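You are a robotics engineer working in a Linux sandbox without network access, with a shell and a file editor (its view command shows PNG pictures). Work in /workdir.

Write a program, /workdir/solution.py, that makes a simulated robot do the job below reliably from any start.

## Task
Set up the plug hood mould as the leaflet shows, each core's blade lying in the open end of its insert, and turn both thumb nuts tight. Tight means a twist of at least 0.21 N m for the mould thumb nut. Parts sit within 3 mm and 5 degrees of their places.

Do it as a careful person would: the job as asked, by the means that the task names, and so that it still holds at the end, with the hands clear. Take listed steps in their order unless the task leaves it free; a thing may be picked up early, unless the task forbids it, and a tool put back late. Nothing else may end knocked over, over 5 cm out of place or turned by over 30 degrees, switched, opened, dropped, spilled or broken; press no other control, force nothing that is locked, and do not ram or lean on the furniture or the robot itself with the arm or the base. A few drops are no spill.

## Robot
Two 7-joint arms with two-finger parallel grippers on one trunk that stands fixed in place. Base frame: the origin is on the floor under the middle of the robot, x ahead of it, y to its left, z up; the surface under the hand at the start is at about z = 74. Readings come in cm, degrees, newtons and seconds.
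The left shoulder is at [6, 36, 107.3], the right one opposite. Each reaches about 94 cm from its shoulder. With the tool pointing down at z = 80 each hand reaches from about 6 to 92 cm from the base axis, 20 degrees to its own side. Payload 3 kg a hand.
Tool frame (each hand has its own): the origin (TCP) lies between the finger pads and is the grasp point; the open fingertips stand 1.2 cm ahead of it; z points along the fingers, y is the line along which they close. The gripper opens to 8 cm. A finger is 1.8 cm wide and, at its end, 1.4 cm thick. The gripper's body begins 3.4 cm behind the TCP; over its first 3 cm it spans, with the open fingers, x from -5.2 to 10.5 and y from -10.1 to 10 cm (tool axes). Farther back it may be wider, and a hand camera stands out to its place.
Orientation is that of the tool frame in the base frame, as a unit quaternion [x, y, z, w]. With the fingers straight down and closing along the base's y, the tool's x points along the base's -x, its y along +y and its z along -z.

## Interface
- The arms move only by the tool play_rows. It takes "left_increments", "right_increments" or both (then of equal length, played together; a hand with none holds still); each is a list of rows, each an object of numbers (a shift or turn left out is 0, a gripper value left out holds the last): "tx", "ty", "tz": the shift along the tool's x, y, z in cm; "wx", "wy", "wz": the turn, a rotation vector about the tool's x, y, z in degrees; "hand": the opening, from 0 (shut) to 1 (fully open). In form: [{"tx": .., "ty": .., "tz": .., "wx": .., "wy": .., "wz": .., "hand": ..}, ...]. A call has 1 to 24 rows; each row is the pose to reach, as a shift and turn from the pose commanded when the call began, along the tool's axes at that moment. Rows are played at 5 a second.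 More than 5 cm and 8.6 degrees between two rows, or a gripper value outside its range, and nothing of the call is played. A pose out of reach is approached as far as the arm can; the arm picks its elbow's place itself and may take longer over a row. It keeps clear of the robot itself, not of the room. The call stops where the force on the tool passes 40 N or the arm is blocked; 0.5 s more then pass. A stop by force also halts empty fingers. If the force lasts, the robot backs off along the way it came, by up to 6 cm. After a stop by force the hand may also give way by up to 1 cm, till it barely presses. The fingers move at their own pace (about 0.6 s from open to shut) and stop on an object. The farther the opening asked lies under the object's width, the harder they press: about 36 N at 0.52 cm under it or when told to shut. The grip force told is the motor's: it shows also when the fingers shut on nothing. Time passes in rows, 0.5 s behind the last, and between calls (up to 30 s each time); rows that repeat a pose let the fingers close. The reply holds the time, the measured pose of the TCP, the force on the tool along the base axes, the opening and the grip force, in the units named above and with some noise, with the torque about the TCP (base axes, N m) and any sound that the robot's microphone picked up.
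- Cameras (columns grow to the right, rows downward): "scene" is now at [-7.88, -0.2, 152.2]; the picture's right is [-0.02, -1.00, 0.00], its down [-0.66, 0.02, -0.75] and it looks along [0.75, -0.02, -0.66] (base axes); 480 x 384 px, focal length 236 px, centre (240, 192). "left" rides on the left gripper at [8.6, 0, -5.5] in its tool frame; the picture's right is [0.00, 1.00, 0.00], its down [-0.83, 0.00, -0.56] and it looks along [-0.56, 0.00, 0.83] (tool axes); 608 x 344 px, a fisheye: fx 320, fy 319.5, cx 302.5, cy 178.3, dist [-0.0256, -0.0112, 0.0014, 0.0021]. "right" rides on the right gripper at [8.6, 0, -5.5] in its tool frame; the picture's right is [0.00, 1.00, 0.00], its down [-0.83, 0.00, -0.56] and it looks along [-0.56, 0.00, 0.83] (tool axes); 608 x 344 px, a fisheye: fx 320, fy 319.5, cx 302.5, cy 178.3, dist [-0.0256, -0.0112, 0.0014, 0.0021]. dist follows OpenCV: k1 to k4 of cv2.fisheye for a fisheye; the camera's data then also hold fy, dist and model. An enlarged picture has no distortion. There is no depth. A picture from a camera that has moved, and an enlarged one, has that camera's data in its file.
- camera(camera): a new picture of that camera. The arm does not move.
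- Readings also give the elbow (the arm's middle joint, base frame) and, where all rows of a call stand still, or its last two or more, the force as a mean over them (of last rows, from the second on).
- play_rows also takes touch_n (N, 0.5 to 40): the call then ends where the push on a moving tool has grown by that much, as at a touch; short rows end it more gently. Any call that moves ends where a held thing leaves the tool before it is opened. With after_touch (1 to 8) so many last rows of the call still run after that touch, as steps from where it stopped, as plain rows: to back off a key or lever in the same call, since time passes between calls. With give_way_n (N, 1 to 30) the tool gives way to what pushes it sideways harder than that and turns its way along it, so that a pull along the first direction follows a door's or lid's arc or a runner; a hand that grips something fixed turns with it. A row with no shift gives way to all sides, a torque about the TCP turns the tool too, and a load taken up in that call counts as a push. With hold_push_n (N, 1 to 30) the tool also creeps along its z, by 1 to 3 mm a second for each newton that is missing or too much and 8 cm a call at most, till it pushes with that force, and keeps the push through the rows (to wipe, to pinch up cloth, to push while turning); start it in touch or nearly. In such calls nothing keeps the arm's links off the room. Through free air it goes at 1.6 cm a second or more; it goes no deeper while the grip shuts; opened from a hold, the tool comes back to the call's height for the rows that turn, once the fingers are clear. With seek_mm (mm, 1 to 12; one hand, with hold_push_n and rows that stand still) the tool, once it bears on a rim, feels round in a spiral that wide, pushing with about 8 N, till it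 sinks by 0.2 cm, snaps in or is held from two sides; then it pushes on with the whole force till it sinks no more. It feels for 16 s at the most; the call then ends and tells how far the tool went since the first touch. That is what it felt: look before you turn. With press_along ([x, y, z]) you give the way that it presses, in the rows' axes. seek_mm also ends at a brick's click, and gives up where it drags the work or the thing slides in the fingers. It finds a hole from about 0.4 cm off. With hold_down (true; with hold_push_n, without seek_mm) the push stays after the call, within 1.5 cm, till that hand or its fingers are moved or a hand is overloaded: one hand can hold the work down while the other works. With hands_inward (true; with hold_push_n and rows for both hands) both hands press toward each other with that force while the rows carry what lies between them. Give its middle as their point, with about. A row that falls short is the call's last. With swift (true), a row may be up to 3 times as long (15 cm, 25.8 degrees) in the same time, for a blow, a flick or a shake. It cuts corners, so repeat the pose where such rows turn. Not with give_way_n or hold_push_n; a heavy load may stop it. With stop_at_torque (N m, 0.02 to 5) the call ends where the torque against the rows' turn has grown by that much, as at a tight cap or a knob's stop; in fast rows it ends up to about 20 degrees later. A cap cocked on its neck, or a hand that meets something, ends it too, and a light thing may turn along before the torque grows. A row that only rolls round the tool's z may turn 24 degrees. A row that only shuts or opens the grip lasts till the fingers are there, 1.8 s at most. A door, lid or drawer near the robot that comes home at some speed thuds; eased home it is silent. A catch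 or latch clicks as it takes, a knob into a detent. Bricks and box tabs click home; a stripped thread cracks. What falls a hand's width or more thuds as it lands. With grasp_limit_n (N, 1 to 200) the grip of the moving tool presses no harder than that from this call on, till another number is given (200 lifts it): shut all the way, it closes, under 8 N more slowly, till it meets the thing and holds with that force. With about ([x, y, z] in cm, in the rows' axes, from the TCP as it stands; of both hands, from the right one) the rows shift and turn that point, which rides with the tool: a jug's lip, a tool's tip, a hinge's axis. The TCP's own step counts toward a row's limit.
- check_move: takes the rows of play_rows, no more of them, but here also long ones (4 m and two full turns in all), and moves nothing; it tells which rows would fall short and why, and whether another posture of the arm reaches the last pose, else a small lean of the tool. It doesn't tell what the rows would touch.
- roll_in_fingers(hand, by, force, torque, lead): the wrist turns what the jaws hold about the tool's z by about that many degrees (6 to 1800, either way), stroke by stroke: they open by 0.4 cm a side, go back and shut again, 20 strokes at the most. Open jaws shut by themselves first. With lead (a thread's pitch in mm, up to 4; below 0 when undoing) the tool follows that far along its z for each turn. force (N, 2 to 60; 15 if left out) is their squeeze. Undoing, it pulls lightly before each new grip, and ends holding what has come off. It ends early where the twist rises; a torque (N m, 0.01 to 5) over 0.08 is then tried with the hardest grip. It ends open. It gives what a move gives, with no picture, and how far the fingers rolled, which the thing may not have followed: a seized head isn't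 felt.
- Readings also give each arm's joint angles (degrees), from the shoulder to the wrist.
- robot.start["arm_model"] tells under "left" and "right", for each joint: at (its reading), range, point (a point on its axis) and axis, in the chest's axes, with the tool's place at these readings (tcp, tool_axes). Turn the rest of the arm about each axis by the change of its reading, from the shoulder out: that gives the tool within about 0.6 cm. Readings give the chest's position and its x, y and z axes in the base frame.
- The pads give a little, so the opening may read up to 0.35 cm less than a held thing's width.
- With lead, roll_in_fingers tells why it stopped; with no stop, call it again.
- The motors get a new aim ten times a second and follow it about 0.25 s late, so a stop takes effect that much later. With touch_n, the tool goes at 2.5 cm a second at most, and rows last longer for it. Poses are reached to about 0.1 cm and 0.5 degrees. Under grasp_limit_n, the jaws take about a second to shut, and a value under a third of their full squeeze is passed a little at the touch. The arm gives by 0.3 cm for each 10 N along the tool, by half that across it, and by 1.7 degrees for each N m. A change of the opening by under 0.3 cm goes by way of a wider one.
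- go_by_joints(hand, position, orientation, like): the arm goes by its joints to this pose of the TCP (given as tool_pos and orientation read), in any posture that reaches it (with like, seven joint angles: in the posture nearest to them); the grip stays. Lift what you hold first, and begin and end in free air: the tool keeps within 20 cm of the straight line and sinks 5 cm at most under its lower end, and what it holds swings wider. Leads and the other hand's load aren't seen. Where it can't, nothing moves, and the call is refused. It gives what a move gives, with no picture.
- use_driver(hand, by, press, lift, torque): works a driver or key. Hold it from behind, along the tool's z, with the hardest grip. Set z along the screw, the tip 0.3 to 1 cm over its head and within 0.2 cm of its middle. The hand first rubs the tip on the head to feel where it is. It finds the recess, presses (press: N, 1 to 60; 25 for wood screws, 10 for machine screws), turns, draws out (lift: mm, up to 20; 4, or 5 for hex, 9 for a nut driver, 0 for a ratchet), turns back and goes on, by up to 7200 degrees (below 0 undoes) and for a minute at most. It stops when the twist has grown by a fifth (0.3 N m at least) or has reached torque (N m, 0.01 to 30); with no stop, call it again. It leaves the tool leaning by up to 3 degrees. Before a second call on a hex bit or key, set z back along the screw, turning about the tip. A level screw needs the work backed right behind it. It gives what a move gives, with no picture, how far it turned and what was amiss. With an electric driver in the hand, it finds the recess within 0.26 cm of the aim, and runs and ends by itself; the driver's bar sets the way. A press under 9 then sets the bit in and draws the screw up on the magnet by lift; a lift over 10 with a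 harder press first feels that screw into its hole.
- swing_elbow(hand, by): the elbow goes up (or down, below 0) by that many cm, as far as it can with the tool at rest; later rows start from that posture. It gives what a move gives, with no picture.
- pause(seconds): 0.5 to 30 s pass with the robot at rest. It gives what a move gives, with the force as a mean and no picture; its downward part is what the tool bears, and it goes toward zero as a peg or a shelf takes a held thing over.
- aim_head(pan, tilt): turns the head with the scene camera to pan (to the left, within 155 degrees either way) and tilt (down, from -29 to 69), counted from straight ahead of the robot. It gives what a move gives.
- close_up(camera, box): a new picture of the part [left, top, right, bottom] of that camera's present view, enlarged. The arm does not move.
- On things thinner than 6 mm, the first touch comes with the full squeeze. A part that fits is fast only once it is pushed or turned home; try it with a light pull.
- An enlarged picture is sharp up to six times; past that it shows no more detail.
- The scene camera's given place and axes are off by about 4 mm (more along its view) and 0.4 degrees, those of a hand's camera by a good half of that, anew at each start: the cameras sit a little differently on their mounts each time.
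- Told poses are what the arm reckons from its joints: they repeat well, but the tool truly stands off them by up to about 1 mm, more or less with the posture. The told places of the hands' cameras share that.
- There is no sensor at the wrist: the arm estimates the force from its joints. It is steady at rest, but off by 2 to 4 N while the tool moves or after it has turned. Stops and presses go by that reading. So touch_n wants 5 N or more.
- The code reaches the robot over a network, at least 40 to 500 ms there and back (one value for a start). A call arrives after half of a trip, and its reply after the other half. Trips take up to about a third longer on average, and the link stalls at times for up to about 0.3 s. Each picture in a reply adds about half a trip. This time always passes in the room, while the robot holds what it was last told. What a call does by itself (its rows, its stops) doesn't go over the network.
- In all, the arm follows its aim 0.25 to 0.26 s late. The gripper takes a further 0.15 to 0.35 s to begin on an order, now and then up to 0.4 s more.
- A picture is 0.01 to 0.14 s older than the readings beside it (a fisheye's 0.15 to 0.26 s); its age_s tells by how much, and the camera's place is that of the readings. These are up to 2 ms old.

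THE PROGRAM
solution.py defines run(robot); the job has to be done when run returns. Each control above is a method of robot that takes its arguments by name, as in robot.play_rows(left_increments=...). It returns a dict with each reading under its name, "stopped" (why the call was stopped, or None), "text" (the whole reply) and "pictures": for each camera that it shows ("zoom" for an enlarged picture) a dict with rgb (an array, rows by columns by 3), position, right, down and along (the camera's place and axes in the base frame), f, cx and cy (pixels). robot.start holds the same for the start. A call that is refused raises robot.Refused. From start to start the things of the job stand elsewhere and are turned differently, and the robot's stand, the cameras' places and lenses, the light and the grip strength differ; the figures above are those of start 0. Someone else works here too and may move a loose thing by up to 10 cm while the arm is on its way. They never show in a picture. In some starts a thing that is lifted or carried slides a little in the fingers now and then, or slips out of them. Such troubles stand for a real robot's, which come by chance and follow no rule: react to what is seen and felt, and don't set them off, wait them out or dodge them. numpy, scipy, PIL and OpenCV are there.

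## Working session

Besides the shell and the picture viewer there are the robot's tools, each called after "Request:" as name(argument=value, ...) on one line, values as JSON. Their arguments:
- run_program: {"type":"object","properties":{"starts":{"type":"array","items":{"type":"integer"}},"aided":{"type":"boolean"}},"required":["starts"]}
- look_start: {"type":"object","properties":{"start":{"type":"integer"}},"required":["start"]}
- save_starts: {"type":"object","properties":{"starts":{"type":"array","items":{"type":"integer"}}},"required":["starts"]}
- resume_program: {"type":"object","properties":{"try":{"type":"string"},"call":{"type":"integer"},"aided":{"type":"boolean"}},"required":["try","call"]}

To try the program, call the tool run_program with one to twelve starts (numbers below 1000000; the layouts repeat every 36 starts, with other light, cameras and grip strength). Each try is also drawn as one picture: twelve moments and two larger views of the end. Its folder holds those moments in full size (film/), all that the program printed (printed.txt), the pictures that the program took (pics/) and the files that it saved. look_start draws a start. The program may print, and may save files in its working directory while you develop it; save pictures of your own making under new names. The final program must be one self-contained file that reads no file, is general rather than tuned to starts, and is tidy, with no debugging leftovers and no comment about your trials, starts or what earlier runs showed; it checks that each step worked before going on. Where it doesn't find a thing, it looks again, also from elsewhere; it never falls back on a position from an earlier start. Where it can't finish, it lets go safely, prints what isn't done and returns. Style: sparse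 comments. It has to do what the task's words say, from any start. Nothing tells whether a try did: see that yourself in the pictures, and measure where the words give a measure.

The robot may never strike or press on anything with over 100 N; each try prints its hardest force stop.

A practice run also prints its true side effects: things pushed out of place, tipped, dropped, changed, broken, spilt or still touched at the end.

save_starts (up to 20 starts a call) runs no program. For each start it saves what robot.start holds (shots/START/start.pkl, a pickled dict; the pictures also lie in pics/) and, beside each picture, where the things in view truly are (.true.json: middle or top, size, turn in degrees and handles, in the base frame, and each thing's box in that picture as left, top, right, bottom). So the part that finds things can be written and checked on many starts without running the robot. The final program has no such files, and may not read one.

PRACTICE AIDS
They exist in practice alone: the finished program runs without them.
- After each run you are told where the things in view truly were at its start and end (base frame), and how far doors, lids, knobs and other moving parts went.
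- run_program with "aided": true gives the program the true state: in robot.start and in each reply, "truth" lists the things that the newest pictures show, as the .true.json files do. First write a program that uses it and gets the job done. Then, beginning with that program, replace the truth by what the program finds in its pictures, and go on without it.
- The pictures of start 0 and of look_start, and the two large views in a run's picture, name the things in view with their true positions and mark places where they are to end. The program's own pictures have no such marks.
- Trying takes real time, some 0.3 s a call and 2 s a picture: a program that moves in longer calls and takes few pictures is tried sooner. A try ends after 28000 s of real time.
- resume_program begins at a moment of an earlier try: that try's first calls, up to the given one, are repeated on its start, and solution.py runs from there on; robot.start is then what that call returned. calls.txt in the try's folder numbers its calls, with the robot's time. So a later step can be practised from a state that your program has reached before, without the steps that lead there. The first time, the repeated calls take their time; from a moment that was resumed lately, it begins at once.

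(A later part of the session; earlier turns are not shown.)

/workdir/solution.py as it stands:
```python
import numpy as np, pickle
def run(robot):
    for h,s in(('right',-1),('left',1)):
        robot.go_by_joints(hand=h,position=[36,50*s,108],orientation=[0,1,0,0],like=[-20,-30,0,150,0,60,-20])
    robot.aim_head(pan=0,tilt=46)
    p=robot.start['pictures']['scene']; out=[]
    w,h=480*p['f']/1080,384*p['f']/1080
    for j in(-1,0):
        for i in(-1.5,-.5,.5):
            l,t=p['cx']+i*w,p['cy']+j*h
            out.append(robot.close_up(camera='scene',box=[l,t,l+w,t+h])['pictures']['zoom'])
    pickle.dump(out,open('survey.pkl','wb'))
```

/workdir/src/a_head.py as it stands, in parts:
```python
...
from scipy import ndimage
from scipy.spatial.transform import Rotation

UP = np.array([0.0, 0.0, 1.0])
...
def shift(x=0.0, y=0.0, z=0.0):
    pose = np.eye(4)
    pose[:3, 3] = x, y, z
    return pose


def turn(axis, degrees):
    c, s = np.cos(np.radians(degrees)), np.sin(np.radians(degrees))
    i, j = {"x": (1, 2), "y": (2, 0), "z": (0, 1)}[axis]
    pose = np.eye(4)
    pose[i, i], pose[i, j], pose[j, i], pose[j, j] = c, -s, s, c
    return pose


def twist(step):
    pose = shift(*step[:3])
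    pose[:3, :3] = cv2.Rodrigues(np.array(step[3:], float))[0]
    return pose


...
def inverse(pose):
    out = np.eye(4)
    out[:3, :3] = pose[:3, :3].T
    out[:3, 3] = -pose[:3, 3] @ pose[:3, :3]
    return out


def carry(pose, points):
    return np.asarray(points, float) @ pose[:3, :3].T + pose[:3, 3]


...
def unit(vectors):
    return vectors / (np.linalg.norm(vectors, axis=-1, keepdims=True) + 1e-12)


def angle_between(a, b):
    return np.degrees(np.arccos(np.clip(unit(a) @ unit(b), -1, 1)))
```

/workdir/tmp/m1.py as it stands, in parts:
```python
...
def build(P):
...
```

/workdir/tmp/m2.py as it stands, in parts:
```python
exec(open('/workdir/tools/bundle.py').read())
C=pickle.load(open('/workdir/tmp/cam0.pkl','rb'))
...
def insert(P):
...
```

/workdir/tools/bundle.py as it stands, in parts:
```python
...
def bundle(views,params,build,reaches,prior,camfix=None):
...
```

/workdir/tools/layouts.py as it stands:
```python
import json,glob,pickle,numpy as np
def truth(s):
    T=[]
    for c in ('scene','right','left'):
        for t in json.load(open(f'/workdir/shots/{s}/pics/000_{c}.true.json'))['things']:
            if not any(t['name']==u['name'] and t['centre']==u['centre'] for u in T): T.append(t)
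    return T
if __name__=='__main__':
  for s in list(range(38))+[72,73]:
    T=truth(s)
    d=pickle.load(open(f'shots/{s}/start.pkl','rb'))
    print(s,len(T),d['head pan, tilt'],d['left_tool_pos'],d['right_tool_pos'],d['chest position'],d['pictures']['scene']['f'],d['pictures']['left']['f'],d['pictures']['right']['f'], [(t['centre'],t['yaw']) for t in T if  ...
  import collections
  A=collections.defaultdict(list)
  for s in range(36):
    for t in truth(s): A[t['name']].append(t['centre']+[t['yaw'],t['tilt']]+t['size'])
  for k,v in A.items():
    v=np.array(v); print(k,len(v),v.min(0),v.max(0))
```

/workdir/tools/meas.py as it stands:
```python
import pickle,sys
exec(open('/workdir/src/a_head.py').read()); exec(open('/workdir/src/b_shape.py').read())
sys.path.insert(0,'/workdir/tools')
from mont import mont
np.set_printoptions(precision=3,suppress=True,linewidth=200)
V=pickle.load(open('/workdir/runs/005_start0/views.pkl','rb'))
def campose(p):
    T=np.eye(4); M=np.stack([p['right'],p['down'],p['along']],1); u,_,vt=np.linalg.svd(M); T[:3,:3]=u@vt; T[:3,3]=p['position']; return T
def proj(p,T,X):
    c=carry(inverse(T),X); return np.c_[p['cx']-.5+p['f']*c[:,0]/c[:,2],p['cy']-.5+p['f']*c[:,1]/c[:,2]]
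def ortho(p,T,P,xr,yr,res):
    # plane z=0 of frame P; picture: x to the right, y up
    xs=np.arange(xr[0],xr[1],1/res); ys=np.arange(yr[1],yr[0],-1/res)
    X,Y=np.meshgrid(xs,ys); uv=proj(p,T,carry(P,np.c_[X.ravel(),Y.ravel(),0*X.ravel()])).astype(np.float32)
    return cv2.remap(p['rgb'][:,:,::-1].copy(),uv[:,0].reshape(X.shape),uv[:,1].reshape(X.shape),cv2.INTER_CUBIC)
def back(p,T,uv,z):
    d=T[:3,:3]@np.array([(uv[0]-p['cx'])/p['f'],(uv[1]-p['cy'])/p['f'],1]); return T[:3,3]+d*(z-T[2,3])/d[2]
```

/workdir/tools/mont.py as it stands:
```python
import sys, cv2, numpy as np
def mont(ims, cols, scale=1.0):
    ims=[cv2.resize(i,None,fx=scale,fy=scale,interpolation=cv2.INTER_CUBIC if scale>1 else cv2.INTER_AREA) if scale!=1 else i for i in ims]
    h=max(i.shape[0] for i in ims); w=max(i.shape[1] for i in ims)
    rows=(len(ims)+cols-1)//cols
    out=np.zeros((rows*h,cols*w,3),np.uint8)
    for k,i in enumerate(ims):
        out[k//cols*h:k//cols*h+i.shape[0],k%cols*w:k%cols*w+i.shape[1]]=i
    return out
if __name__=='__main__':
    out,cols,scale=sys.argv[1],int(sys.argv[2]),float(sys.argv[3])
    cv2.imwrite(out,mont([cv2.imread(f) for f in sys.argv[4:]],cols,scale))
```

```bash
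cd /workdir
cat > src/b_shape.py <<'EOF'
# ---------------------------------------------------------------- shapes

class Shape:
    """Convex solids, and the edges of them that a camera may see."""

    def __init__(self, spacing=0.16):
        self.spacing = spacing
        self.solids, self.cones, self.sights = [], [], {}
        self.corners = self.points = self.tangents = self.skin = np.zeros((0, 3))
        self.fine = np.zeros(0, bool)

    def _add(self, points, tangents, fine):
        self.points = np.vstack([self.points, points])
        self.tangents = np.vstack([self.tangents, tangents])
        self.fine = np.r_[self.fine, np.full(len(points), fine)]

    def _along(self, a, b):
        a, b = np.asarray(a, float), np.asarray(b, float)
        n = max(1, int(round(np.linalg.norm(b - a) / self.spacing)) - 1)
        return a + np.outer(np.arange(1, n + 1) / (n + 1), b - a), np.tile(unit(b - a), (n, 1))

    def line(self, *corners, fine=False):
        for a, b in zip(corners, corners[1:]):
            self._add(*self._along(a, b), fine)
        return self

    def frame(self, x0, x1, y0, y1, z, fine=False):
        return self.line((x0, y0, z), (x1, y0, z), (x1, y1, z), (x0, y1, z), (x0, y0, z), fine=fine)

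    def ring(self, radius, z, at=(0, 0)):
        a = np.linspace(0, 2 * np.pi, max(12, int(2 * np.pi * radius / self.spacing)), endpoint=False)
        self._add(np.c_[at[0] + radius * np.cos(a), at[1] + radius * np.sin(a), z + 0 * a],
                  np.c_[-np.sin(a), np.cos(a), 0 * a], False)
        return self

    def solid(self, corners):
        corners = np.array(list(corners), float)
        planes = np.unique(ConvexHull(corners).equations.round(6), axis=0)
        self.solids.append((planes[:, :3], -planes[:, 3], corners.min(0), corners.max(0)))
        self.corners = np.vstack([self.corners, corners])
        self.middle = (self.corners.min(0) + self.corners.max(0)) / 2
        self.radius = np.linalg.norm(self.corners - self.middle, axis=1).max()
        return self

    def box(self, x0, x1, y0, y1, z0, z1, edges=True, bevel=0.0):
        self.solid(itertools.product((x0, x1), (y0, y1), (z0, z1)))
        if edges:
            x0, y0, z0, x1, y1, z1 = x0 + bevel, y0 + bevel, z0 + bevel, x1 - bevel, y1 - bevel, z1 - bevel
            self.frame(x0, x1, y0, y1, z0).frame(x0, x1, y0, y1, z1)
            for x, y in itertools.product((x0, x1), (y0, y1)):
                self.line((x, y, z0), (x, y, z1))
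        return self

    def cone(self, r0, r1, z0, z1, at=(0, 0), rims=(True, True)):
        a = np.linspace(0, 2 * np.pi, 20, endpoint=False)
        ends = (r0, z0), (r1, z1)
        self.solid(np.vstack([np.c_[at[0] + r * np.cos(a), at[1] + r * np.sin(a), z + 0 * a] for r, z in ends]))
        self.cones.append((r0, r1, z0, z1, at))
        for shown, (r, z) in zip(rims, ends):
            if shown:
                self.ring(r, z, at)
        return self

    def coloured(self, x0, x1, y0, y1, z0, z1):
        """Marks the region whose colour tells the kind."""
        self.skin = np.array(list(itertools.product(*[np.linspace(a, b, 3) for a, b in ((x0, x1), (y0, y1), (z0, z1))])))
        return self

    def hides(self, points, eye, grow=-0.04):
        hidden = np.zeros(len(points), bool)
        for normals, offsets, _, _ in self.solids:
            rate = (eye - points) @ normals.T + 1e-12
            t = (offsets + grow - points @ normals.T) / rate
            hidden |= np.where(rate < 0, t, 0).max(1) < np.minimum(np.where(rate > 0, t, 1).min(1), 1)
        return hidden

    def gap(self, points, limit):
        """The least distance from the points, up to limit; below 0 inside."""
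        for normals, offsets, low, high in self.solids:
            near = points[((points > low - limit) & (points < high + limit)).all(1)]
            if len(near):
                outside = np.linalg.norm(np.maximum(np.maximum(low - near, near - high), 0), axis=1)
                faces = (near @ normals.T - offsets).max(1)
                limit = min(limit, np.where(outside > 0, np.maximum(outside, faces), faces).min())
        return limit

    def outline(self, eye):
        """Edge points in sight from eye (shape frame), their tangents, and which of them are fine detail."""
        points, tangents = [self.points], [self.tangents]
        for r0, r1, z0, z1, at in self.cones:
            dx, dy = eye[0] - at[0], eye[1] - at[1]
            ratio = (r0 + (r1 - r0) * (eye[2] - z0) / (z1 - z0)) / (np.hypot(dx, dy) + 1e-9)
            for side in (1, -1) if abs(ratio) < 1 else ():
                a = np.arctan2(dy, dx) + side * np.arccos(ratio)
                p, t = self._along(*[(at[0] + r * np.cos(a), at[1] + r * np.sin(a), z) for r, z in ((r0, z0), (r1, z1))])
                points.append(p)
                tangents.append(t)
        points, tangents = np.vstack(points), np.vstack(tangents)
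        fine = np.r_[self.fine, np.zeros(len(points) - len(self.fine), bool)]
        keep = ~self.hides(points, eye) & (np.abs((unit(eye - points) * tangents).sum(1)) < 0.96)
        return points[keep], tangents[keep], fine[keep]

    def sketch(self, eye):
        """A thinned outline for searching, kept for like directions of view."""
        way = eye - self.middle
        key = (*np.round(6 * unit(way)).astype(int), np.linalg.norm(way) > 45)
        if key not in self.sights:
            points, tangents, fine = self.outline(eye)
            some = np.flatnonzero(~fine)
            some = some[np.linspace(0, len(some) - 1, min(len(some), int(36 + 8 * self.radius))).astype(int)]
            self.sights[key] = points[some], tangents[some]
        return self.sights[key]


ROW_X, SOCKET_X, SLAB_TOP, FLOOR, SPACER_TOP, STUD_TOP = 1.3, -2.6, 2.37, 1.4, 3.77, 7.2
POCKET_Y, PIN_Y, STUD_Y, PLATE_TOP = (1.8, 5.4), 8.2, 10.8, 5.0


def insert_shape(cavity, notch, floor):
    s = Shape().box(-2, 2, -1.2, 1.2, 0, floor, False).frame(-1.97, 1.97, -1.17, 1.17, 0.03)
    s.box(1, 2, -1.2, 1.2, 0, 1.83, False).box(-2, -1.6, -1.2, 1.2, 0, 1.73, False)
    for k in (-1, 1):
        s.box(-2, 2, k * cavity, k * 1.2, 0, 2, False).box(1, 2, k * 0.17, k * 1.2, 0, 2, False)
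        s.line((-1.97, k * notch, 1.97), (-1.97, k * 1.17, 1.97), (1.97, k * 1.17, 1.97), (1.97, k * notch, 1.97))
        s.line((1.97, k * notch, 2), (1.97, k * 0.17, 2), (1, k * 0.17, 2), (1, k * cavity, 2), (-1.6, k * cavity, 2),
               (-1.6, k * notch, 2), (-2, k * notch, 2), fine=True)
        for x in (-1.97, 1.97):
            s.line((x, k * 1.17, 0), (x, k * 1.17, 2))
    s.frame(-1.6, 1, -cavity, cavity, floor, True).frame(-2, -1.6, -notch, notch, 1.73, True)
    return s.coloured(-1.5, 1.5, -0.8, 0.8, 1.5, 1.9)


def core_shape(blade):
    s = Shape().box(-0.8, 0.8, -0.8, 0.8, 0, 3.2, bevel=0.025).box(0.8, 4.4, -blade, blade, 1.75, 2.23, bevel=0.015)
    return s.coloured(-0.45, 0.45, -0.45, 0.45, 0.8, 2.8)


def plate_shape():
    s = Shape(0.3).box(-2.2, 2.2, -12.5, 12.5, 0.4, 1.6, bevel=0.025).ring(0.74, 1.58)
    s.box(-2, 2, -6.6, 6.6, 0, 0.4, False)
    for k in (-1, 1):
        s.ring(0.67, 1.58, (0, k * PIN_Y)).ring(0.51, 1.58, (0, k * STUD_Y))
    return s.coloured(-1.5, 1.5, -10, 6, 1.5, 1.6)


def bolster_shape():
    s = Shape(0.3).box(-4.5, 4.5, -12.5, 12.5, 0, 2.4, bevel=0.025)
    for k in (-1, 1):
        for y in POCKET_Y:
            s.frame(ROW_X - 2.06, ROW_X + 2.06, k * y - 1.26, k * y + 1.26, SLAB_TOP)
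            s.frame(SOCKET_X - 0.86, SOCKET_X + 0.86, k * y - 0.86, k * y + 0.86, SLAB_TOP)
        stud = ROW_X, k * STUD_Y
        s.ring(0.64, SLAB_TOP, (ROW_X, k * PIN_Y)).cone(1.1, 1.1, 2.4, SPACER_TOP, stud)
        s.cone(0.4, 0.4, SPACER_TOP, STUD_TOP - 0.05, stud, (False, False)).ring(0.31, STUD_TOP, stud)
    return s.coloured(-4.1, -3.8, -11, 11, 2.3, 2.4)


def rack_shape():
    s = Shape(0.5).box(-13, 13, -5.1, 5.1, 0, 3).cone(1.35, 1.35, 3, 24, (10, 0), (False, False))
    for y in (-2.8, 2.8):
        s.cone(1.05, 1.05, 3, 5.6, (-10, y)).cone(0.95, 0.95, 3, 7, (-4, y)).cone(0.6, 0.6, 3, 20, (2.5, y))
    return s


def leaflet_shape():
    s = Shape(0.6).solid((x, y, z) for x, z in ((0, 0), (10, 29), (20, 0)) for y in (-21.1, 21.1))
    return s.line((5, -21.1, 14), (0, -21.1, 0), (0, 21.1, 0), (5, 21.1, 14))


SHAPES = {
    "brass insert": insert_shape(0.8, 0.63, 1.4),
    "copper insert": insert_shape(0.53, 0.4, 1.6),
    "wide core": core_shape(0.58),
    "slim core": core_shape(0.33),
    "guide pin": Shape().cone(0.6, 0.6, 0, 3.55, rims=(True, False)).cone(0.6, 0.39, 3.55, 4.2, rims=(False, True))
    .coloured(-0.2, 0.2, -0.2, 0.2, 1.5, 3.8),
    "top plate": plate_shape(),
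    "sprue bush": Shape().cone(0.68, 0.68, 0, 1.1, rims=(True, False)).cone(1.39, 1.39, 1.1, 2.45)
    .ring(0.66, 2.5).ring(0.29, 2.5).coloured(-0.8, 0.8, -0.8, 0.8, 1.4, 2),
    "thumb nut": Shape().cone(0.79, 0.79, 0, 0.53, rims=(True, False)).cone(1.5, 1.5, 0.53, 1.57)
    .ring(0.46, 1.6).ring(0.46, 0).coloured(-0.85, 0.85, -0.85, 0.85, 1.2, 1.5),
    "bolster": bolster_shape(),
    "pin block": Shape(0.3).box(-5, 5, -3, 3, 0, 1.8).ring(0.7, 1.8, (2.8, 0)).ring(0.7, 1.8, (-2.8, 0)),
    "bush block": Shape(0.3).box(-2.2, 2.2, -2.5, 2.5, 0, 1.8).ring(0.8, 1.8),
    "rack": rack_shape(),
    "leaflet": leaflet_shape(),
}
ROUND = ("guide pin", "sprue bush", "thumb nut")

# The ways in which each part can rest on a flat surface; upright comes first.
INSERT_RESTS = [("x", 0), ("x", 90), ("x", -90), ("x", 180), ("y", 90), ("y", -90)]
CORE_RESTS = [("x", 0), ("y", 26), ("x", 90), ("x", -90), ("y", -90), ("y", 180), ("y", 165)]
RESTS = {"brass insert": INSERT_RESTS, "copper insert": INSERT_RESTS, "wide core": CORE_RESTS, "slim core": CORE_RESTS,
         "guide pin": [("y", 0), ("y", 90)], "sprue bush": [("y", 0), ("y", 90), ("y", 57), ("y", 180)],
         "thumb nut": [("y", 0), ("y", 180), ("y", 90)]}


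class Thing:
    def __init__(self, kind, pose, score=0.0):
        self.kind, self.pose, self.score, self.shape = kind, pose, score, SHAPES[kind]

    @property
    def middle(self):
        return carry(self.pose, self.shape.middle)

    @property
    def tilt(self):
        return angle_between(self.pose[:3, 2], UP)

    def gap(self, points, limit):
        near = points[np.linalg.norm(points - self.middle, axis=1) < self.shape.radius + max(limit, 0)]
        return self.shape.gap(carry(inverse(self.pose), near), limit) if len(near) else limit

    def hides(self, points, eye, grow=0.05):
        back = inverse(self.pose)
        return self.shape.hides(carry(back, points), carry(back, eye), grow)


def resting(kind, attitude):
    """The pose with that attitude in which the thing's middle is over the origin and it rests on z = 0."""
    shape, pose = SHAPES[kind], attitude.copy()
    pose[:3, 3] = 0
    x, y, _ = carry(pose, shape.middle)
    return shift(-x, -y, -carry(pose, shape.corners)[:, 2].min()) @ pose


EOF
sed -i 's/^from scipy.spatial.transform import Rotation/from scipy.spatial import ConvexHull\nfrom scipy.spatial.transform import Rotation/' src/a_head.py
cat > src/c_vision.py <<'EOF'
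# ---------------------------------------------------------------- seeing

def told_pose(picture):
    u, _, vt = np.linalg.svd(np.stack([picture["right"], picture["down"], picture["along"]], 1))
    pose = shift(*picture["position"])
    pose[:3, :3] = u @ vt
    return pose


class View:
    """An undistorted picture. mend turns the camera's told pose into its true one."""

    def __init__(self, picture, mend=np.eye(4)):
        self.rgb = np.asarray(picture["rgb"], np.float32)
        self.tone = cv2.GaussianBlur(np.sqrt(self.rgb + 6), (0, 0), 0.8)
        self.size = np.array(self.rgb.shape[1::-1])
        self.focal, self.centre = picture["f"], np.array([picture["cx"], picture["cy"]]) - 0.5
        self.told = told_pose(picture)
        self.pose = self.told @ mend
        self.reliefs = {}

    @property
    def eye(self):
        return self.pose[:3, 3]

    def pixels(self, local):
        return self.centre + self.focal * local[..., :2] / np.maximum(local[..., 2:], 0.5)

    def project(self, points):
        return self.pixels(carry(inverse(self.pose), points))

    def contains(self, pixels, border=3):
        return ((pixels > border) & (pixels < self.size - 1 - border)).all(-1)

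    def scale(self, point):
        return self.focal / max((point - self.eye) @ self.pose[:3, 2], 3)

    def relief(self, shrink):
        """For each of eight directions, how plain an edge of that direction is near each pixel."""
        if shrink not in self.reliefs:
            tone = self.tone[:self.size[1] // shrink * shrink, :self.size[0] // shrink * shrink]
            tone = cv2.resize(tone, None, fx=1 / shrink, fy=1 / shrink, interpolation=cv2.INTER_AREA)
            gx, gy = cv2.Sobel(tone, -1, 1, 0) / 8, cv2.Sobel(tone, -1, 0, 1) / 8
            xx, xy, yy = (gx * gx).sum(2), (gx * gy).sum(2), (gy * gy).sum(2)
            strength, direction = (xx + yy) / (xx + yy + 0.07), np.arctan2(2 * xy, xx - yy)
            maps = []
            for k in range(8):
                fitting = (255 * strength * np.maximum(np.cos(direction - k * np.pi / 4), 0) ** 2).astype(np.uint8)
                near = cv2.dilate(fitting, np.ones((3, 3), np.uint8))
                maps.append(np.maximum(near, cv2.dilate(near, np.ones((3, 3), np.uint8)) // 2))
                maps[-1][[0, -1]] = maps[-1][:, [0, -1]] = 50
            self.reliefs[shrink] = np.stack(maps)
        return self.reliefs[shrink]

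    def slopes(self, pixels, normals, reach):
        """The edge strength along each normal, at half-pixel steps within reach."""
        steps = np.arange(-np.ceil(reach) - 1, np.ceil(reach) + 1.01, 0.5)
        profile = 0
        for side in (-1.5, 0, 1.5):
            at = (pixels + side * normals[:, ::-1] * (1, -1))[:, None] + steps[:, None] * normals[:, None]
            profile = profile + sample(self.tone, at) / 3
        return steps[1:-1], np.linalg.norm(profile[:, 2:] - profile[:, :-2], axis=2)

    def edges(self, pixels, normals, reach):
        """The offset and strength of the likeliest edge along each normal."""
        steps, slope = self.slopes(pixels, normals, reach)
        inner = slope[:, 1:-1]
        peaks = np.where((inner >= slope[:, 2:]) & (inner > slope[:, :-2]), inner / (1 + inner / 2), 0)
        rows, best = np.arange(len(slope)), (peaks * np.exp(-(steps[1:-1] / reach) ** 2)).argmax(1)
        a, b, c = (slope[rows, best + k] for k in range(3))
        between = np.clip(0.25 * (a - c) / np.minimum(a - 2 * b + c, -1e-6), -0.5, 0.5)
        return steps[best + 1] + between, np.where(peaks[rows, best] > 0, b, 0)


def sample(image, at):
    return cv2.remap(image, at.astype(np.float32), None, cv2.INTER_LINEAR, borderMode=cv2.BORDER_REPLICATE)


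def stitch(pictures):
    """One picture from overlapping enlargements by a camera at rest, their exposures evened out."""
    focal, (height, width) = pictures[0]["f"], pictures[0]["rgb"].shape[:2]
    starts = np.array([(-p["cx"] / p["f"], -p["cy"] / p["f"]) for p in pictures]) * focal
    corner = starts.min(0)
    size = (starts.max(0) - corner + (width, height)).astype(int)
    total, weight = np.zeros((size[1], size[0], 3), np.float32), np.zeros((size[1], size[0]), np.float32)
    fade = np.outer(*[np.minimum(np.minimum(np.arange(n), np.arange(n)[::-1]) + 0.1, 16) for n in (height, width)])
    for picture, start in zip(pictures, starts):
        warp = np.c_[np.eye(2) * focal / picture["f"], start - corner]
        tile = cv2.warpAffine(np.asarray(picture["rgb"], np.float32), warp, tuple(size), flags=cv2.INTER_CUBIC,
                              borderMode=cv2.BORDER_REPLICATE)
        share = cv2.warpAffine(fade.astype(np.float32), warp, tuple(size))
        both = (share > 1) & (weight > 1)
        if both.any():
            tile *= (total[both] / weight[both, None]).mean(0) / tile[both].mean(0)
        total += tile * share[..., None]
        weight += share
    return dict(pictures[0], rgb=np.maximum(total / (weight[..., None] + 1e-6), 0), cx=-corner[0], cy=-corner[1])


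def traced(view, shape, seen, blockers=()):
    """The visible edge points of a shape whose pose in the camera frame is seen: points, pixels, normals, fine."""
    points, tangents, fine = shape.outline(inverse(seen)[:3, 3])
    pixels = view.pixels(carry(seen, points))
    keep = view.contains(pixels) & (carry(seen, points)[:, 2] > 2)
    placed = carry(view.pose @ seen, points)
    for thing in blockers:
        keep[keep] = ~thing.hides(placed[keep], view.eye)
    points, tangents, pixels = points[keep], tangents[keep], pixels[keep]
    along = unit(view.pixels(carry(seen, points + 0.01 * tangents)) - pixels)
    return points, pixels, along[:, ::-1] * (1, -1), fine[keep]


def adjust(model, spread, reaches, start=None):
    """Fits edges. model(x) lists (view, shape, pose in the camera frame, blockers); spread is how far x may stray."""
    spread = np.asarray(spread, float)
    x = np.zeros(len(spread)) if start is None else np.array(start, float)
    for reach in reaches:
        matches = []
        for view, shape, seen, blockers in model(x):
            points, pixels, normals, _ = traced(view, shape, seen, blockers)
            if len(points) < 5:
                matches.append(None)
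                continue
            scale = view.focal / carry(seen, points)[:, 2].mean()
            span = max(reach * scale, 1.5)
            offset, strength = view.edges(pixels, normals, span)
            trust = np.clip((strength - 0.1) / 0.3, 0, 1) / (1 + (offset / (0.4 * span)) ** 2)
            weight = np.sqrt(trust * min(1, 40 / len(points))) / np.hypot(0.3, 0.015 * scale)
            matches.append((points, pixels + offset[:, None] * normals, normals * weight[:, None]))

        def misfit(y):
            return np.concatenate([((view.pixels(carry(seen, m[0])) - m[1]) * m[2]).sum(1)
                                   for (view, _, seen, _), m in zip(model(y), matches) if m] + [y / spread])

        now = misfit(x)
        slopes = np.stack([(misfit(x + 1e-4 * e) - now) / 1e-4 for e in np.eye(len(x))], 1)
        x = x - np.linalg.lstsq(slopes, now, rcond=None)[0]
    return x


def support(view, thing, blockers=(), fine_only=False):
    """How much of the thing's outline the picture shows, from 0 to 1."""
    _, pixels, normals, fine = traced(view, thing.shape, inverse(view.pose) @ thing.pose, blockers)
    if len(pixels) < 12:
        return 0.0
    slack = max(0.9, 0.06 * view.scale(thing.middle))
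    offset, strength = view.edges(pixels, normals, 1.5 * slack)
    at, along = pixels + offset[:, None] * normals, normals[:, ::-1] * (1, -1)
    across = np.linalg.norm(sample(view.tone, (at + along)[None]) - sample(view.tone, (at - along)[None]), axis=2)[0] / 2
    shown = strength ** 2 / (strength ** 2 + 0.04 + 8 * across ** 2) * np.exp(-0.5 * (offset / slack) ** 2)
    weight = fine * 1.0 if fine_only else np.where(fine, 0.3, 1.0)
    return float(shown @ weight / (weight.sum() + 3))


def colour(view, thing):
    """The thing's hue, its saturation, and its brightness against the surroundings."""
    rgb = np.median(sample(view.rgb, view.project(carry(thing.pose, thing.shape.skin))[None])[0], axis=0)
    a = np.linspace(0, 2 * np.pi, 24, endpoint=False)
    around = sample(view.rgb, view.project(thing.middle + 3.5 * np.c_[np.cos(a), np.sin(a), 0 * a])[None])[0]
    hue, saturation, value = cv2.cvtColor(rgb[None, None].astype(np.float32), cv2.COLOR_RGB2HSV)[0, 0]
    return hue, saturation, value / (np.median(around.max(1)) + 1)


def colour_match(view, thing):
    return 1.0


def sweep(view, kind, attitudes, centre, span, step=0.25, count=1):
    """The places around centre at which the outline fits best, as things."""
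    shape = SHAPES[kind]
    shrink = max(1, int(round(view.scale(centre) * step / 2.6)))
    maps = view.relief(shrink)
    _, height, width = maps.shape
    ticks = np.arange(-round(span / step), round(span / step) + 1) * step
    moves = np.stack([*np.meshgrid(ticks, ticks, indexing="ij"), np.zeros((len(ticks),) * 2)], -1).reshape(-1, 3)
    middle = centre + UP * min(shape.middle[2], 2)
    inside = view.contains(view.project(middle + moves))
    if not inside.any():
        return []
    slides = np.round((view.project(middle + moves[inside]) - view.project(middle)) / shrink).astype(np.int32)
    best, which = np.zeros(len(slides)), np.zeros(len(slides), int)
    poses = [shift(*centre) @ attitude for attitude in attitudes]
    for i, pose in enumerate(poses):
        seen = inverse(view.pose) @ pose
        points, tangents = shape.sketch(inverse(seen)[:3, 3])
        pixels = view.pixels(carry(seen, points))
        along = view.pixels(carry(seen, points + 0.01 * tangents)) - pixels
        layer = np.round(np.arctan2(-along[:, 0], along[:, 1]) * 8 / np.pi).astype(np.int32) % 8
        u, v = np.round((pixels + 0.5) / shrink - 0.5).astype(np.int32).T
        index = np.clip(v[:, None] + slides[:, 1], 0, height - 1) * width + np.clip(u[:, None] + slides[:, 0], 0, width - 1)
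        score = maps.take(index + (layer * height * width)[:, None]).sum(0, dtype=np.int32) / (255 * len(u))
        which[score > best] = i
        best = np.maximum(best, score)
    found, moves = [], moves[inside]
    while len(found) < count and best.max() > 0:
        i = best.argmax()
        found.append(Thing(kind, shift(*moves[i]) @ poses[which[i]], best[i]))
        best[np.linalg.norm(moves - moves[i], axis=1) < 0.8] = 0
    return found


def attitudes_of(kind, rest=("x", 0)):
    base = turn(*rest)
    if kind in ROUND and abs(base[2, 2]) > 0.99:
        yaws = [0]
    elif kind in ("top plate", "bolster"):
        yaws = np.arange(-90, 90, 2)
    elif kind in RESTS:
        yaws = np.arange(0, 360, 7.5)
    else:
        yaws = np.arange(-6, 7, 2)
    return [resting(kind, turn("z", yaw) @ base) for yaw in yaws]


def settle(views, thing, blockers=(), reaches=(0.35, 0.2, 0.12, 0.08), rise=0.02, lean=0.002):
    """Refines the pose of a thing at rest and scores it."""
    middle, start = shift(*thing.middle), thing.pose

    def moved(x):
        return middle @ twist(x) @ inverse(middle) @ start

    blockers = [b for b in blockers if any(in_line(view.eye, thing, b) for view in views)]
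    x = adjust(lambda x: [(view, thing.shape, inverse(view.pose) @ moved(x), blockers) for view in views],
               [0.5, 0.5, rise, lean, lean, 0.15], reaches)
    result = Thing(thing.kind, moved(x))
    result.score = np.mean([support(view, result, blockers) * colour_match(view, result) for view in views])
    return result


def in_line(eye, thing, other):
    """Whether other may hide some of thing."""
    way = thing.middle - eye
    t = np.clip((other.middle - eye) @ way / (way @ way), 0, 1)
    return np.linalg.norm(eye + t * way - other.middle) < thing.shape.radius + other.shape.radius


EOF
cat > tools/lib.py <<'EOF'
import pickle,sys,time,glob,json
sys.path.insert(0,'/workdir/tools')
for _f in sorted(glob.glob('/workdir/src/[a-y]_*.py')): exec(compile(open(_f).read(),_f,'exec'))
from mont import mont
from layouts import truth
np.set_printoptions(precision=2,suppress=True,linewidth=200)
NAMES={'brass cavity insert':'brass insert','copper cavity insert':'copper insert','wide core pin':'wide core','slim core pin':'slim core','guide pin':'guide pin','mould top plate':'top plate','sprue bush':'sprue bush','mould thumb nut':'thumb nut'}
def true_things(s):
    return [(NAMES[t['name']],np.array(t['centre']),t['yaw']+90,t['tilt']) for t in truth(s%36) if t['name'] in NAMES]
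def true_bolster(s):
    T=truth(s%36)
    for n,d in(('mould bolster',(0,0)),('guide rod',(9.5,-32.9)),('return spring',(3,-32.9)),('nylon spacer',(-3,-32.9))):
        c=[t['centre'] for t in T if t['name']==n]
        if c: c=max(c,key=lambda c:c[1]); return np.array([c[0]-d[0],c[1]-d[1],74.])
def draw(view,things,im=None,col=(0,255,0),label=True):
    if im is None: im=(255*(np.clip(view.rgb[:,:,::-1],0,255)/255.)**.75).astype(np.uint8).copy()
    for t in things:
        for u in np.round(traced(view,t.shape,inverse(view.pose)@t.pose)[1]).astype(int): im[u[1],u[0]]=col
        u=view.project(t.middle).astype(int)
        if label: cv2.putText(im,'%s %.2f'%(t.kind[:5],t.score),(int(u[0])-25,int(u[1])-22),0,0.4,(0,255,255),1)
    return im
def old_mosaic(s):
    V=pickle.load(open(f'/workdir/runs/008_start{s}/survey.pkl','rb')); I=[p['rgb'].astype(np.float32) for p in V]
    def g(a,b): return np.median((a.sum(1)+1)/(b.sum(1)+1))
    I[1]*=g(I[4][0],I[1][-1]); I[0]*=g(I[1][:,0],I[0][:,-1]); I[2]*=g(I[1][:,-1],I[2][:,0]); I[3]*=g(I[4][:,0],I[3][:,-1]); I[5]*=g(I[4][:,-1],I[5][:,0])
    return dict(V[0],rgb=np.vstack([np.hstack(I[:3]),np.hstack(I[3:])]))
EOF
cat > tmp/t1.py <<'EOF'
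exec(open('/workdir/tools/lib.py').read())
def scan(view,kind,att,lo,hi,cell,step,n,z=74):
    out=[]
    for x in np.arange(lo[0]+cell,hi[0]+cell,2*cell):
        for y in np.arange(lo[1]+cell,hi[1]+cell,2*cell):
            out+=sweep(view,kind,att,np.array([x,y,z]),cell,step,2)
    return sorted(out,key=lambda t:-t.score)[:n]
rows=[]
for s in range(12):
    t0=time.time(); v=View(old_mosaic(s)); B=true_bolster(s)
    b=[settle([v],t,reaches=(.8,.5,.3,.2,.1),rise=.5) for t in scan(v,'bolster',attitudes_of('bolster')[30:61],(45,-30),(85,30),10,.5,3)]
    b=max(b,key=lambda t:t.score)
    # mend
    seen=inverse(v.pose)@b.pose; Bp=shift(*B)
    pts=b.shape.points[::10]; from scipy.optimize import least_squares
    sp=np.array([.4,.4,.6,.007,.007,.007])
    x=least_squares(lambda x:np.r_[(v.pixels(carry(inverse(v.told@twist(x))@Bp,pts))-v.pixels(carry(seen,pts))).ravel(),x/sp],np.zeros(6)).x
    x=adjust(lambda x:[(v,b.shape,inverse(v.told@twist(x))@Bp,())],sp,[.2,.1],x); v.pose=v.told@twist(x)
    b=settle([v],Thing('bolster',Bp)); fx=[b]
    for k in('pin block','bush block','rack','leaflet'):
        c=sorted([settle([v],t,reaches=(.8,.5,.3,.2,.1)) for t in scan(v,k,attitudes_of(k),(45,-60),(105,40),10,.5,4)],key=lambda t:-t.score)
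        fx.append(c[0])
    print(s,x*[1,1,1,57,57,57],[(t.kind,(t.pose[:2,3]-B[:2]).round(1).tolist(),round(float(t.score),2)) for t in fx],round(time.time()-t0,1))
    TT=true_things(s); al=[]
    for k in NAMES.values():
        c=[]
        for rest in RESTS.get(k,[('x',0)])[:2 if k in('guide pin','sprue bush') else 1]:
            c+=[t for t in scan(v,k,attitudes_of(k,rest),B[:2]+(-32,-42),B[:2]+(28,38),6,.25,200) if not fx[4].hides(t.middle[None],v.eye)[0] and min(f.gap(t.middle[None],1) for f in fx)>.3][:12]
        got=set()
        for i,t in enumerate(c):
            r=settle([v],t,fx); d=[(np.linalg.norm(r.middle[:2]-u[1][:2]),j) for j,u in enumerate(TT)]; dd,j=min(d)
            lab='T' if dd<.45 and TT[j][0]==k and abs(r.tilt-TT[j][3])<20 else ('near '+TT[j][0] if dd<(3 if TT[j][0]!='top plate' else 13) else 'F')
            if lab=='T':
                if j in got: continue
                got.add(j); al.append(r)
            rows.append((s,k,lab,i,t.score,r.score,*colour(v,r),dd,*(r.middle-B)[:2]))
        miss=[u for j,u in enumerate(TT) if u[0]==k and j not in got]
        if miss: print('  MISS',miss)
    if s==7: cv2.imwrite('/workdir/tmp/a.png',draw(v,fx+al)[150:600,450:1300])
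    print('   time',time.time()-t0)
pickle.dump(rows,open('/workdir/tmp/rows.pkl','wb'))
for k in NAMES.values():
    for lab in('T','F'):
        a=np.array([r[3:10] for r in rows if r[1]==k and r[2]==lab])
        if len(a): print(k,lab,len(a),'min',a.min(0),'max',a.max(0))
EOF
python3 tmp/t1.py
```

```text
0 [ 0.28 -0.32 -0.63 -0.17  0.44 -0.52] [('bolster', [0.0, 0.0], 0.72), ('pin block', [15.0, 19.7], 0.81), ('bush block', [14.2, -19.7], 0.65), ('rack', [6.9, -35.6], 0.63), ('leaflet', [25.4, 1.1], 0.7)] 0.8
  MISS [('copper insert', array([57.6,  7.9, 75. ]), -5.0, 0)]
   time 8.965134620666504
1 [-0.21 -0.26 -0.65 -0.08 -0.2   0.45] [('bolster', [0.0, -0.0], 0.74), ('pin block', [15.0, 19.7], 0.82), ('bush block', [14.2, -19.6], 0.62), ('rack', [7.0, -35.6], 0.59), ('leaflet', [25.5, -0.3], 0.53)] 0.6
   time 8.645816564559937
2 [ 0.15 -0.53 -0.28 -0.25  0.3  -0.27] [('bolster', [0.0, 0.0], 0.65), ('pin block', [15.0, 19.7], 0.8), ('bush block', [14.2, -19.6], 0.59), ('rack', [6.9, -35.7], 0.6), ('leaflet', [22.2, 16.3], 0.45)] 0.7
   time 9.126876592636108
3 [ 0.07 -0.51  0.12 -0.02  0.07 -0.15] [('bolster', [0.0, 0.0], 0.71), ('pin block', [14.9, 19.7], 0.77), ('bush block', [14.2, -19.6], 0.6), ('rack', [6.9, -35.6], 0.6), ('leaflet', [22.5, 15.9], 0.55)] 0.6
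   time 9.100156784057617
4 [ 0.06 -0.68  0.01 -0.    0.08  0.07] [('bolster', [0.0, -0.0], 0.72), ('pin block', [15.0, 19.7], 0.83), ('bush block', [14.1, -19.6], 0.59), ('rack', [6.9, -35.7], 0.6), ('leaflet', [24.5, -2.6], 0.52)] 0.6
   time 8.849114656448364
5 [ 0.03 -0.22  0.5  -0.19 -0.    0.01] [('bolster', [-0.0, -0.0], 0.75), ('pin block', [15.0, 19.7], 0.82), ('bush block', [14.2, -19.6], 0.65), ('rack', [6.9, -35.6], 0.65), ('leaflet', [22.2, 16.3], 0.49)] 0.6
   time 8.933247566223145
6 [ 0.07 -0.2   0.88 -0.    0.01  0.01] [('bolster', [-0.0, -0.0], 0.69), ('pin block', [15.0, 19.8], 0.8), ('bush block', [10.9, -21.2], 0.57), ('rack', [6.9, -35.6], 0.61), ('leaflet', [24.0, -1.0], 0.53)] 0.6
   time 8.828883171081543
7 [-0.23 -0.14  0.7  -0.4  -0.37 -0.01] [('bolster', [-0.0, -0.0], 0.7), ('pin block', [15.0, 19.7], 0.75), ('bush block', [14.1, -19.6], 0.59), ('rack', [6.9, -35.6], 0.63), ('leaflet', [24.5, 1.3], 0.72)] 0.6
   time 8.81147575378418
8 [-0.05 -0.09  0.05 -0.25 -0.06  0.02] [('bolster', [-0.0, 0.0], 0.69), ('pin block', [14.9, 19.7], 0.72), ('bush block', [14.1, -19.6], 0.61), ('rack', [7.0, -35.7], 0.61), ('leaflet', [24.5, 0.6], 0.42)] 0.6
   time 8.613844871520996
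9 [-0.08 -0.56 -0.12  0.15 -0.24  0.25] [('bolster', [0.0, -0.0], 0.66), ('pin block', [14.9, 19.6], 0.71), ('bush block', [14.2, -19.7], 0.57), ('rack', [6.9, -35.6], 0.61), ('leaflet', [24.1, -0.5], 0.45)] 0.6
   time 8.351204633712769
10 [ 0.23 -0.61 -0.44 -0.37  0.35 -0.09] [('bolster', [0.0, -0.0], 0.78), ('pin block', [15.0, 19.6], 0.75), ('bush block', [14.2, -19.6], 0.57), ('rack', [7.0, -35.6], 0.66), ('leaflet', [22.2, 16.1], 0.51)] 0.6
   time 8.254324674606323
11 [-0.   -0.25  0.08  0.02 -0.17 -0.07] [('bolster', [0.0, -0.0], 0.74), ('pin block', [15.0, 19.7], 0.81), ('bush block', [14.2, -19.7], 0.59), ('rack', [6.9, -35.7], 0.6), ('leaflet', [24.5, -0.6], 0.49)] 0.6
   time 8.467332363128662
brass insert T 24 min [ 0.    0.81  0.43 37.71  0.71  0.56  0.02] max [ 6.    0.93  0.68 45.68  0.83  1.34  0.13]
brass insert F 51 min [ 1.    0.66  0.   27.41  0.02  0.38  3.31] max [ 11.     0.87   0.54 212.42   0.55   1.65  41.72]
copper insert T 23 min [ 0.    0.81  0.43 19.57  0.65  0.7   0.01] max [ 7.    0.93  0.72 22.03  0.78  1.32  0.13]
copper insert F 50 min [ 3.    0.65  0.   12.12  0.01  0.38  3.33] max [ 11.     0.84   0.55 281.44   0.55   1.77  42.27]
wide core T 24 min [ 0.    0.72  0.54 26.02  0.01  0.55  0.01] max [  6.     0.91   0.77 290.95   0.53   1.14   0.23]
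wide core F 37 min [0.   0.61 0.   4.17 0.01 0.2  3.49] max [ 11.     0.87   0.56 212.8    0.56   1.24  35.38]
slim core T 24 min [ 0.    0.82  0.57 18.57  0.03  0.15  0.01] max [  2.     0.93   0.81 358.03   0.6    0.32   0.24]
slim core F 47 min [ 2.    0.64  0.   27.72  0.01  0.2   3.51] max [ 11.     0.8    0.54 337.69   0.57   1.21  37.23]
guide pin T 24 min [ 0.    0.72  0.46 28.1   0.01  0.53  0.02] max [  4.     0.89   0.72 335.33   0.49   1.19   0.11]
guide pin F 72 min [2.   0.58 0.   9.54 0.   0.35 3.01] max [ 23.     0.88   0.67 232.96   0.54   1.75  40.28]
top plate T 12 min [ 0.    0.91  0.84 22.24  0.01  1.15  0.01] max [  0.     0.96   0.9  272.31   0.11   1.55   0.12]
top plate F 90 min [ 1.    0.56  0.1  20.    0.    0.44  3.37] max [ 11.     0.76   0.63 255.81   0.56   2.21  37.15]
sprue bush T 12 min [0.   0.81 0.49 0.12 0.01 0.2  0.01] max [ 12.     0.93   0.81 357.21   0.24   0.37   0.13]
sprue bush F 34 min [ 4.    0.53  0.   14.61  0.01  0.35  8.11] max [ 23.     0.83   0.51 358.3    0.49   1.88  35.28]
thumb nut T 24 min [ 0.    0.88  0.59 38.83  0.69  0.73  0.01] max [ 2.    0.94  0.73 45.85  0.78  1.44  0.18]
```

View /workdir/tmp/a.png

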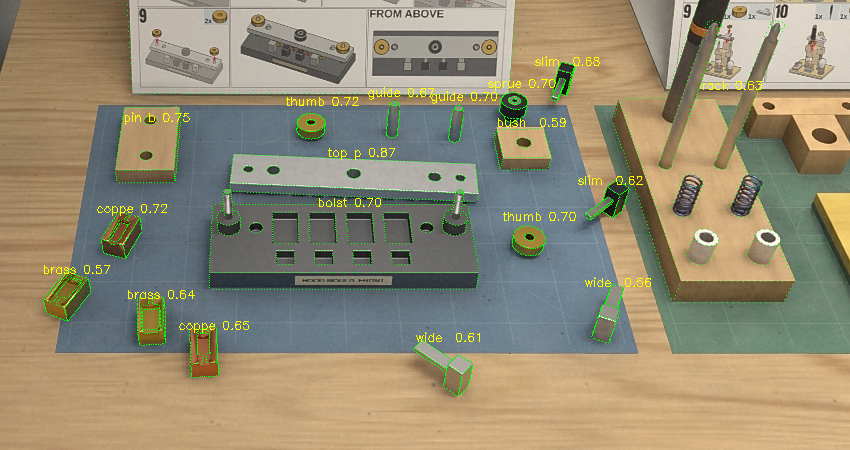

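```bash
cd /workdir
python3 - <<'EOF'
import re
s=open('/workdir/src/c_vision.py').read()
s=s.replace('''def colour_match(view, thing):
    return 1.0
''','''def ramp(value, bad, good):
    return float(np.clip((value - bad) / (good - bad), 0, 1))


def colour_match(view, thing):
    if thing.kind not in PARTS:
        return 1.0
    hue, saturation, brightness = colour(view, thing)
    if thing.kind in ("brass insert", "thumb nut"):
        fit = ramp(hue, 24, 31) * ramp(hue, 80, 65) * max(ramp(saturation, 0.52, 0.64), ramp(hue, 42, 48))
    elif thing.kind == "copper insert":
        fit = ramp(hue, 33, 27) * ramp(saturation, 0.35, 0.55)
    elif thing.kind in ("slim core", "sprue bush"):
        fit = ramp(brightness, 0.85, 0.5)
    else:
        fit = ramp(brightness, 0.25, 0.5) * ramp(saturation, 0.7, 0.56)
    return 0.4 + 0.6 * fit
''')
open('/workdir/src/c_vision.py','w').write(s)
s=open('/workdir/src/b_shape.py').read()
s=s.replace('ROUND = (','''PARTS = {"brass insert": 2, "copper insert": 2, "wide core": 2, "slim core": 2, "guide pin": 2, "top plate": 1,
         "sprue bush": 1, "thumb nut": 2}
ROUND = (''')
open('/workdir/src/b_shape.py','w').write(s)
EOF
cat > tmp/t2.py <<'EOF'
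exec(open('/workdir/tools/bundle.py').read())
C=pickle.load(open('/workdir/tmp/cam0.pkl','rb'))
def b(P): return Shape(.2).box(-P['a'],P['a'],-P['b'],P['b'],0,P['h']).ring(P['r'],P['h']),shift(P['x'],P['y'],74)
for h,a,x in((1.8,2.2,82.2),(1.4,2.5,82.5)):
    bundle([V[i][5] for i in(2,4)],dict(a=a,b=2.5,h=h,r=.75,x=x,y=-20.6),b,[8,6,4,3,2],{},C)
exec(open('/workdir/tools/lib.py').read())
ims=[]
for s in (0,1,2,3,4,6,8,9):
    v=View(old_mosaic(s)); hsv=cv2.cvtColor(cv2.GaussianBlur(v.rgb,(0,0),1),cv2.COLOR_RGB2HSV)
    B=true_bolster(s); tb=np.median(sample(hsv,v.project(B+np.c_[np.full(20,-18),np.linspace(-20,20,20),np.zeros(20)])[None])[0],axis=0)
    lf=np.percentile(sample(hsv,v.project(B+np.c_[np.full(50,25.5),np.linspace(-15,15,50),np.full(50,2)])[None])[0],70,axis=0)
    print(tb,lf)
    m=((hsv[...,1]<.22)&(hsv[...,2]>.8*tb[2])).astype(np.uint8)
    ims.append(cv2.cvtColor(m[:400]*255,cv2.COLOR_GRAY2BGR))
cv2.imwrite('/workdir/tmp/a.png',mont(ims,2,.4))
EOF
python3 tmp/t2.py
```

```text
rms 0.34 {'a': 2.519, 'b': 2.496, 'h': 1.574, 'r': 0.743, 'x': 82.546, 'y': -20.719}
rms 0.33 {'a': 2.521, 'b': 2.497, 'h': 1.573, 'r': 0.742, 'x': 82.548, 'y': -20.72}
[ 31.58   0.44 156.15] [ 34.1    0.05 159.75]
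[ 31.37   0.46 168.33] [ 28.94   0.09 173.77]
[ 31.84   0.5  161.01] [ 32.54   0.15 172.6 ]
[ 34.59   0.4  174.58] [203.14   0.04 174.3 ]
[ 38.7    0.36 164.27] [190.52   0.1  147.06]
[ 34.24   0.44 170.42] [ 51.11   0.06 159.1 ]
[ 33.35   0.47 165.86] [ 39.6    0.1  172.26]
[ 33.62   0.45 157.63] [ 40.47   0.09 147.9 ]
```

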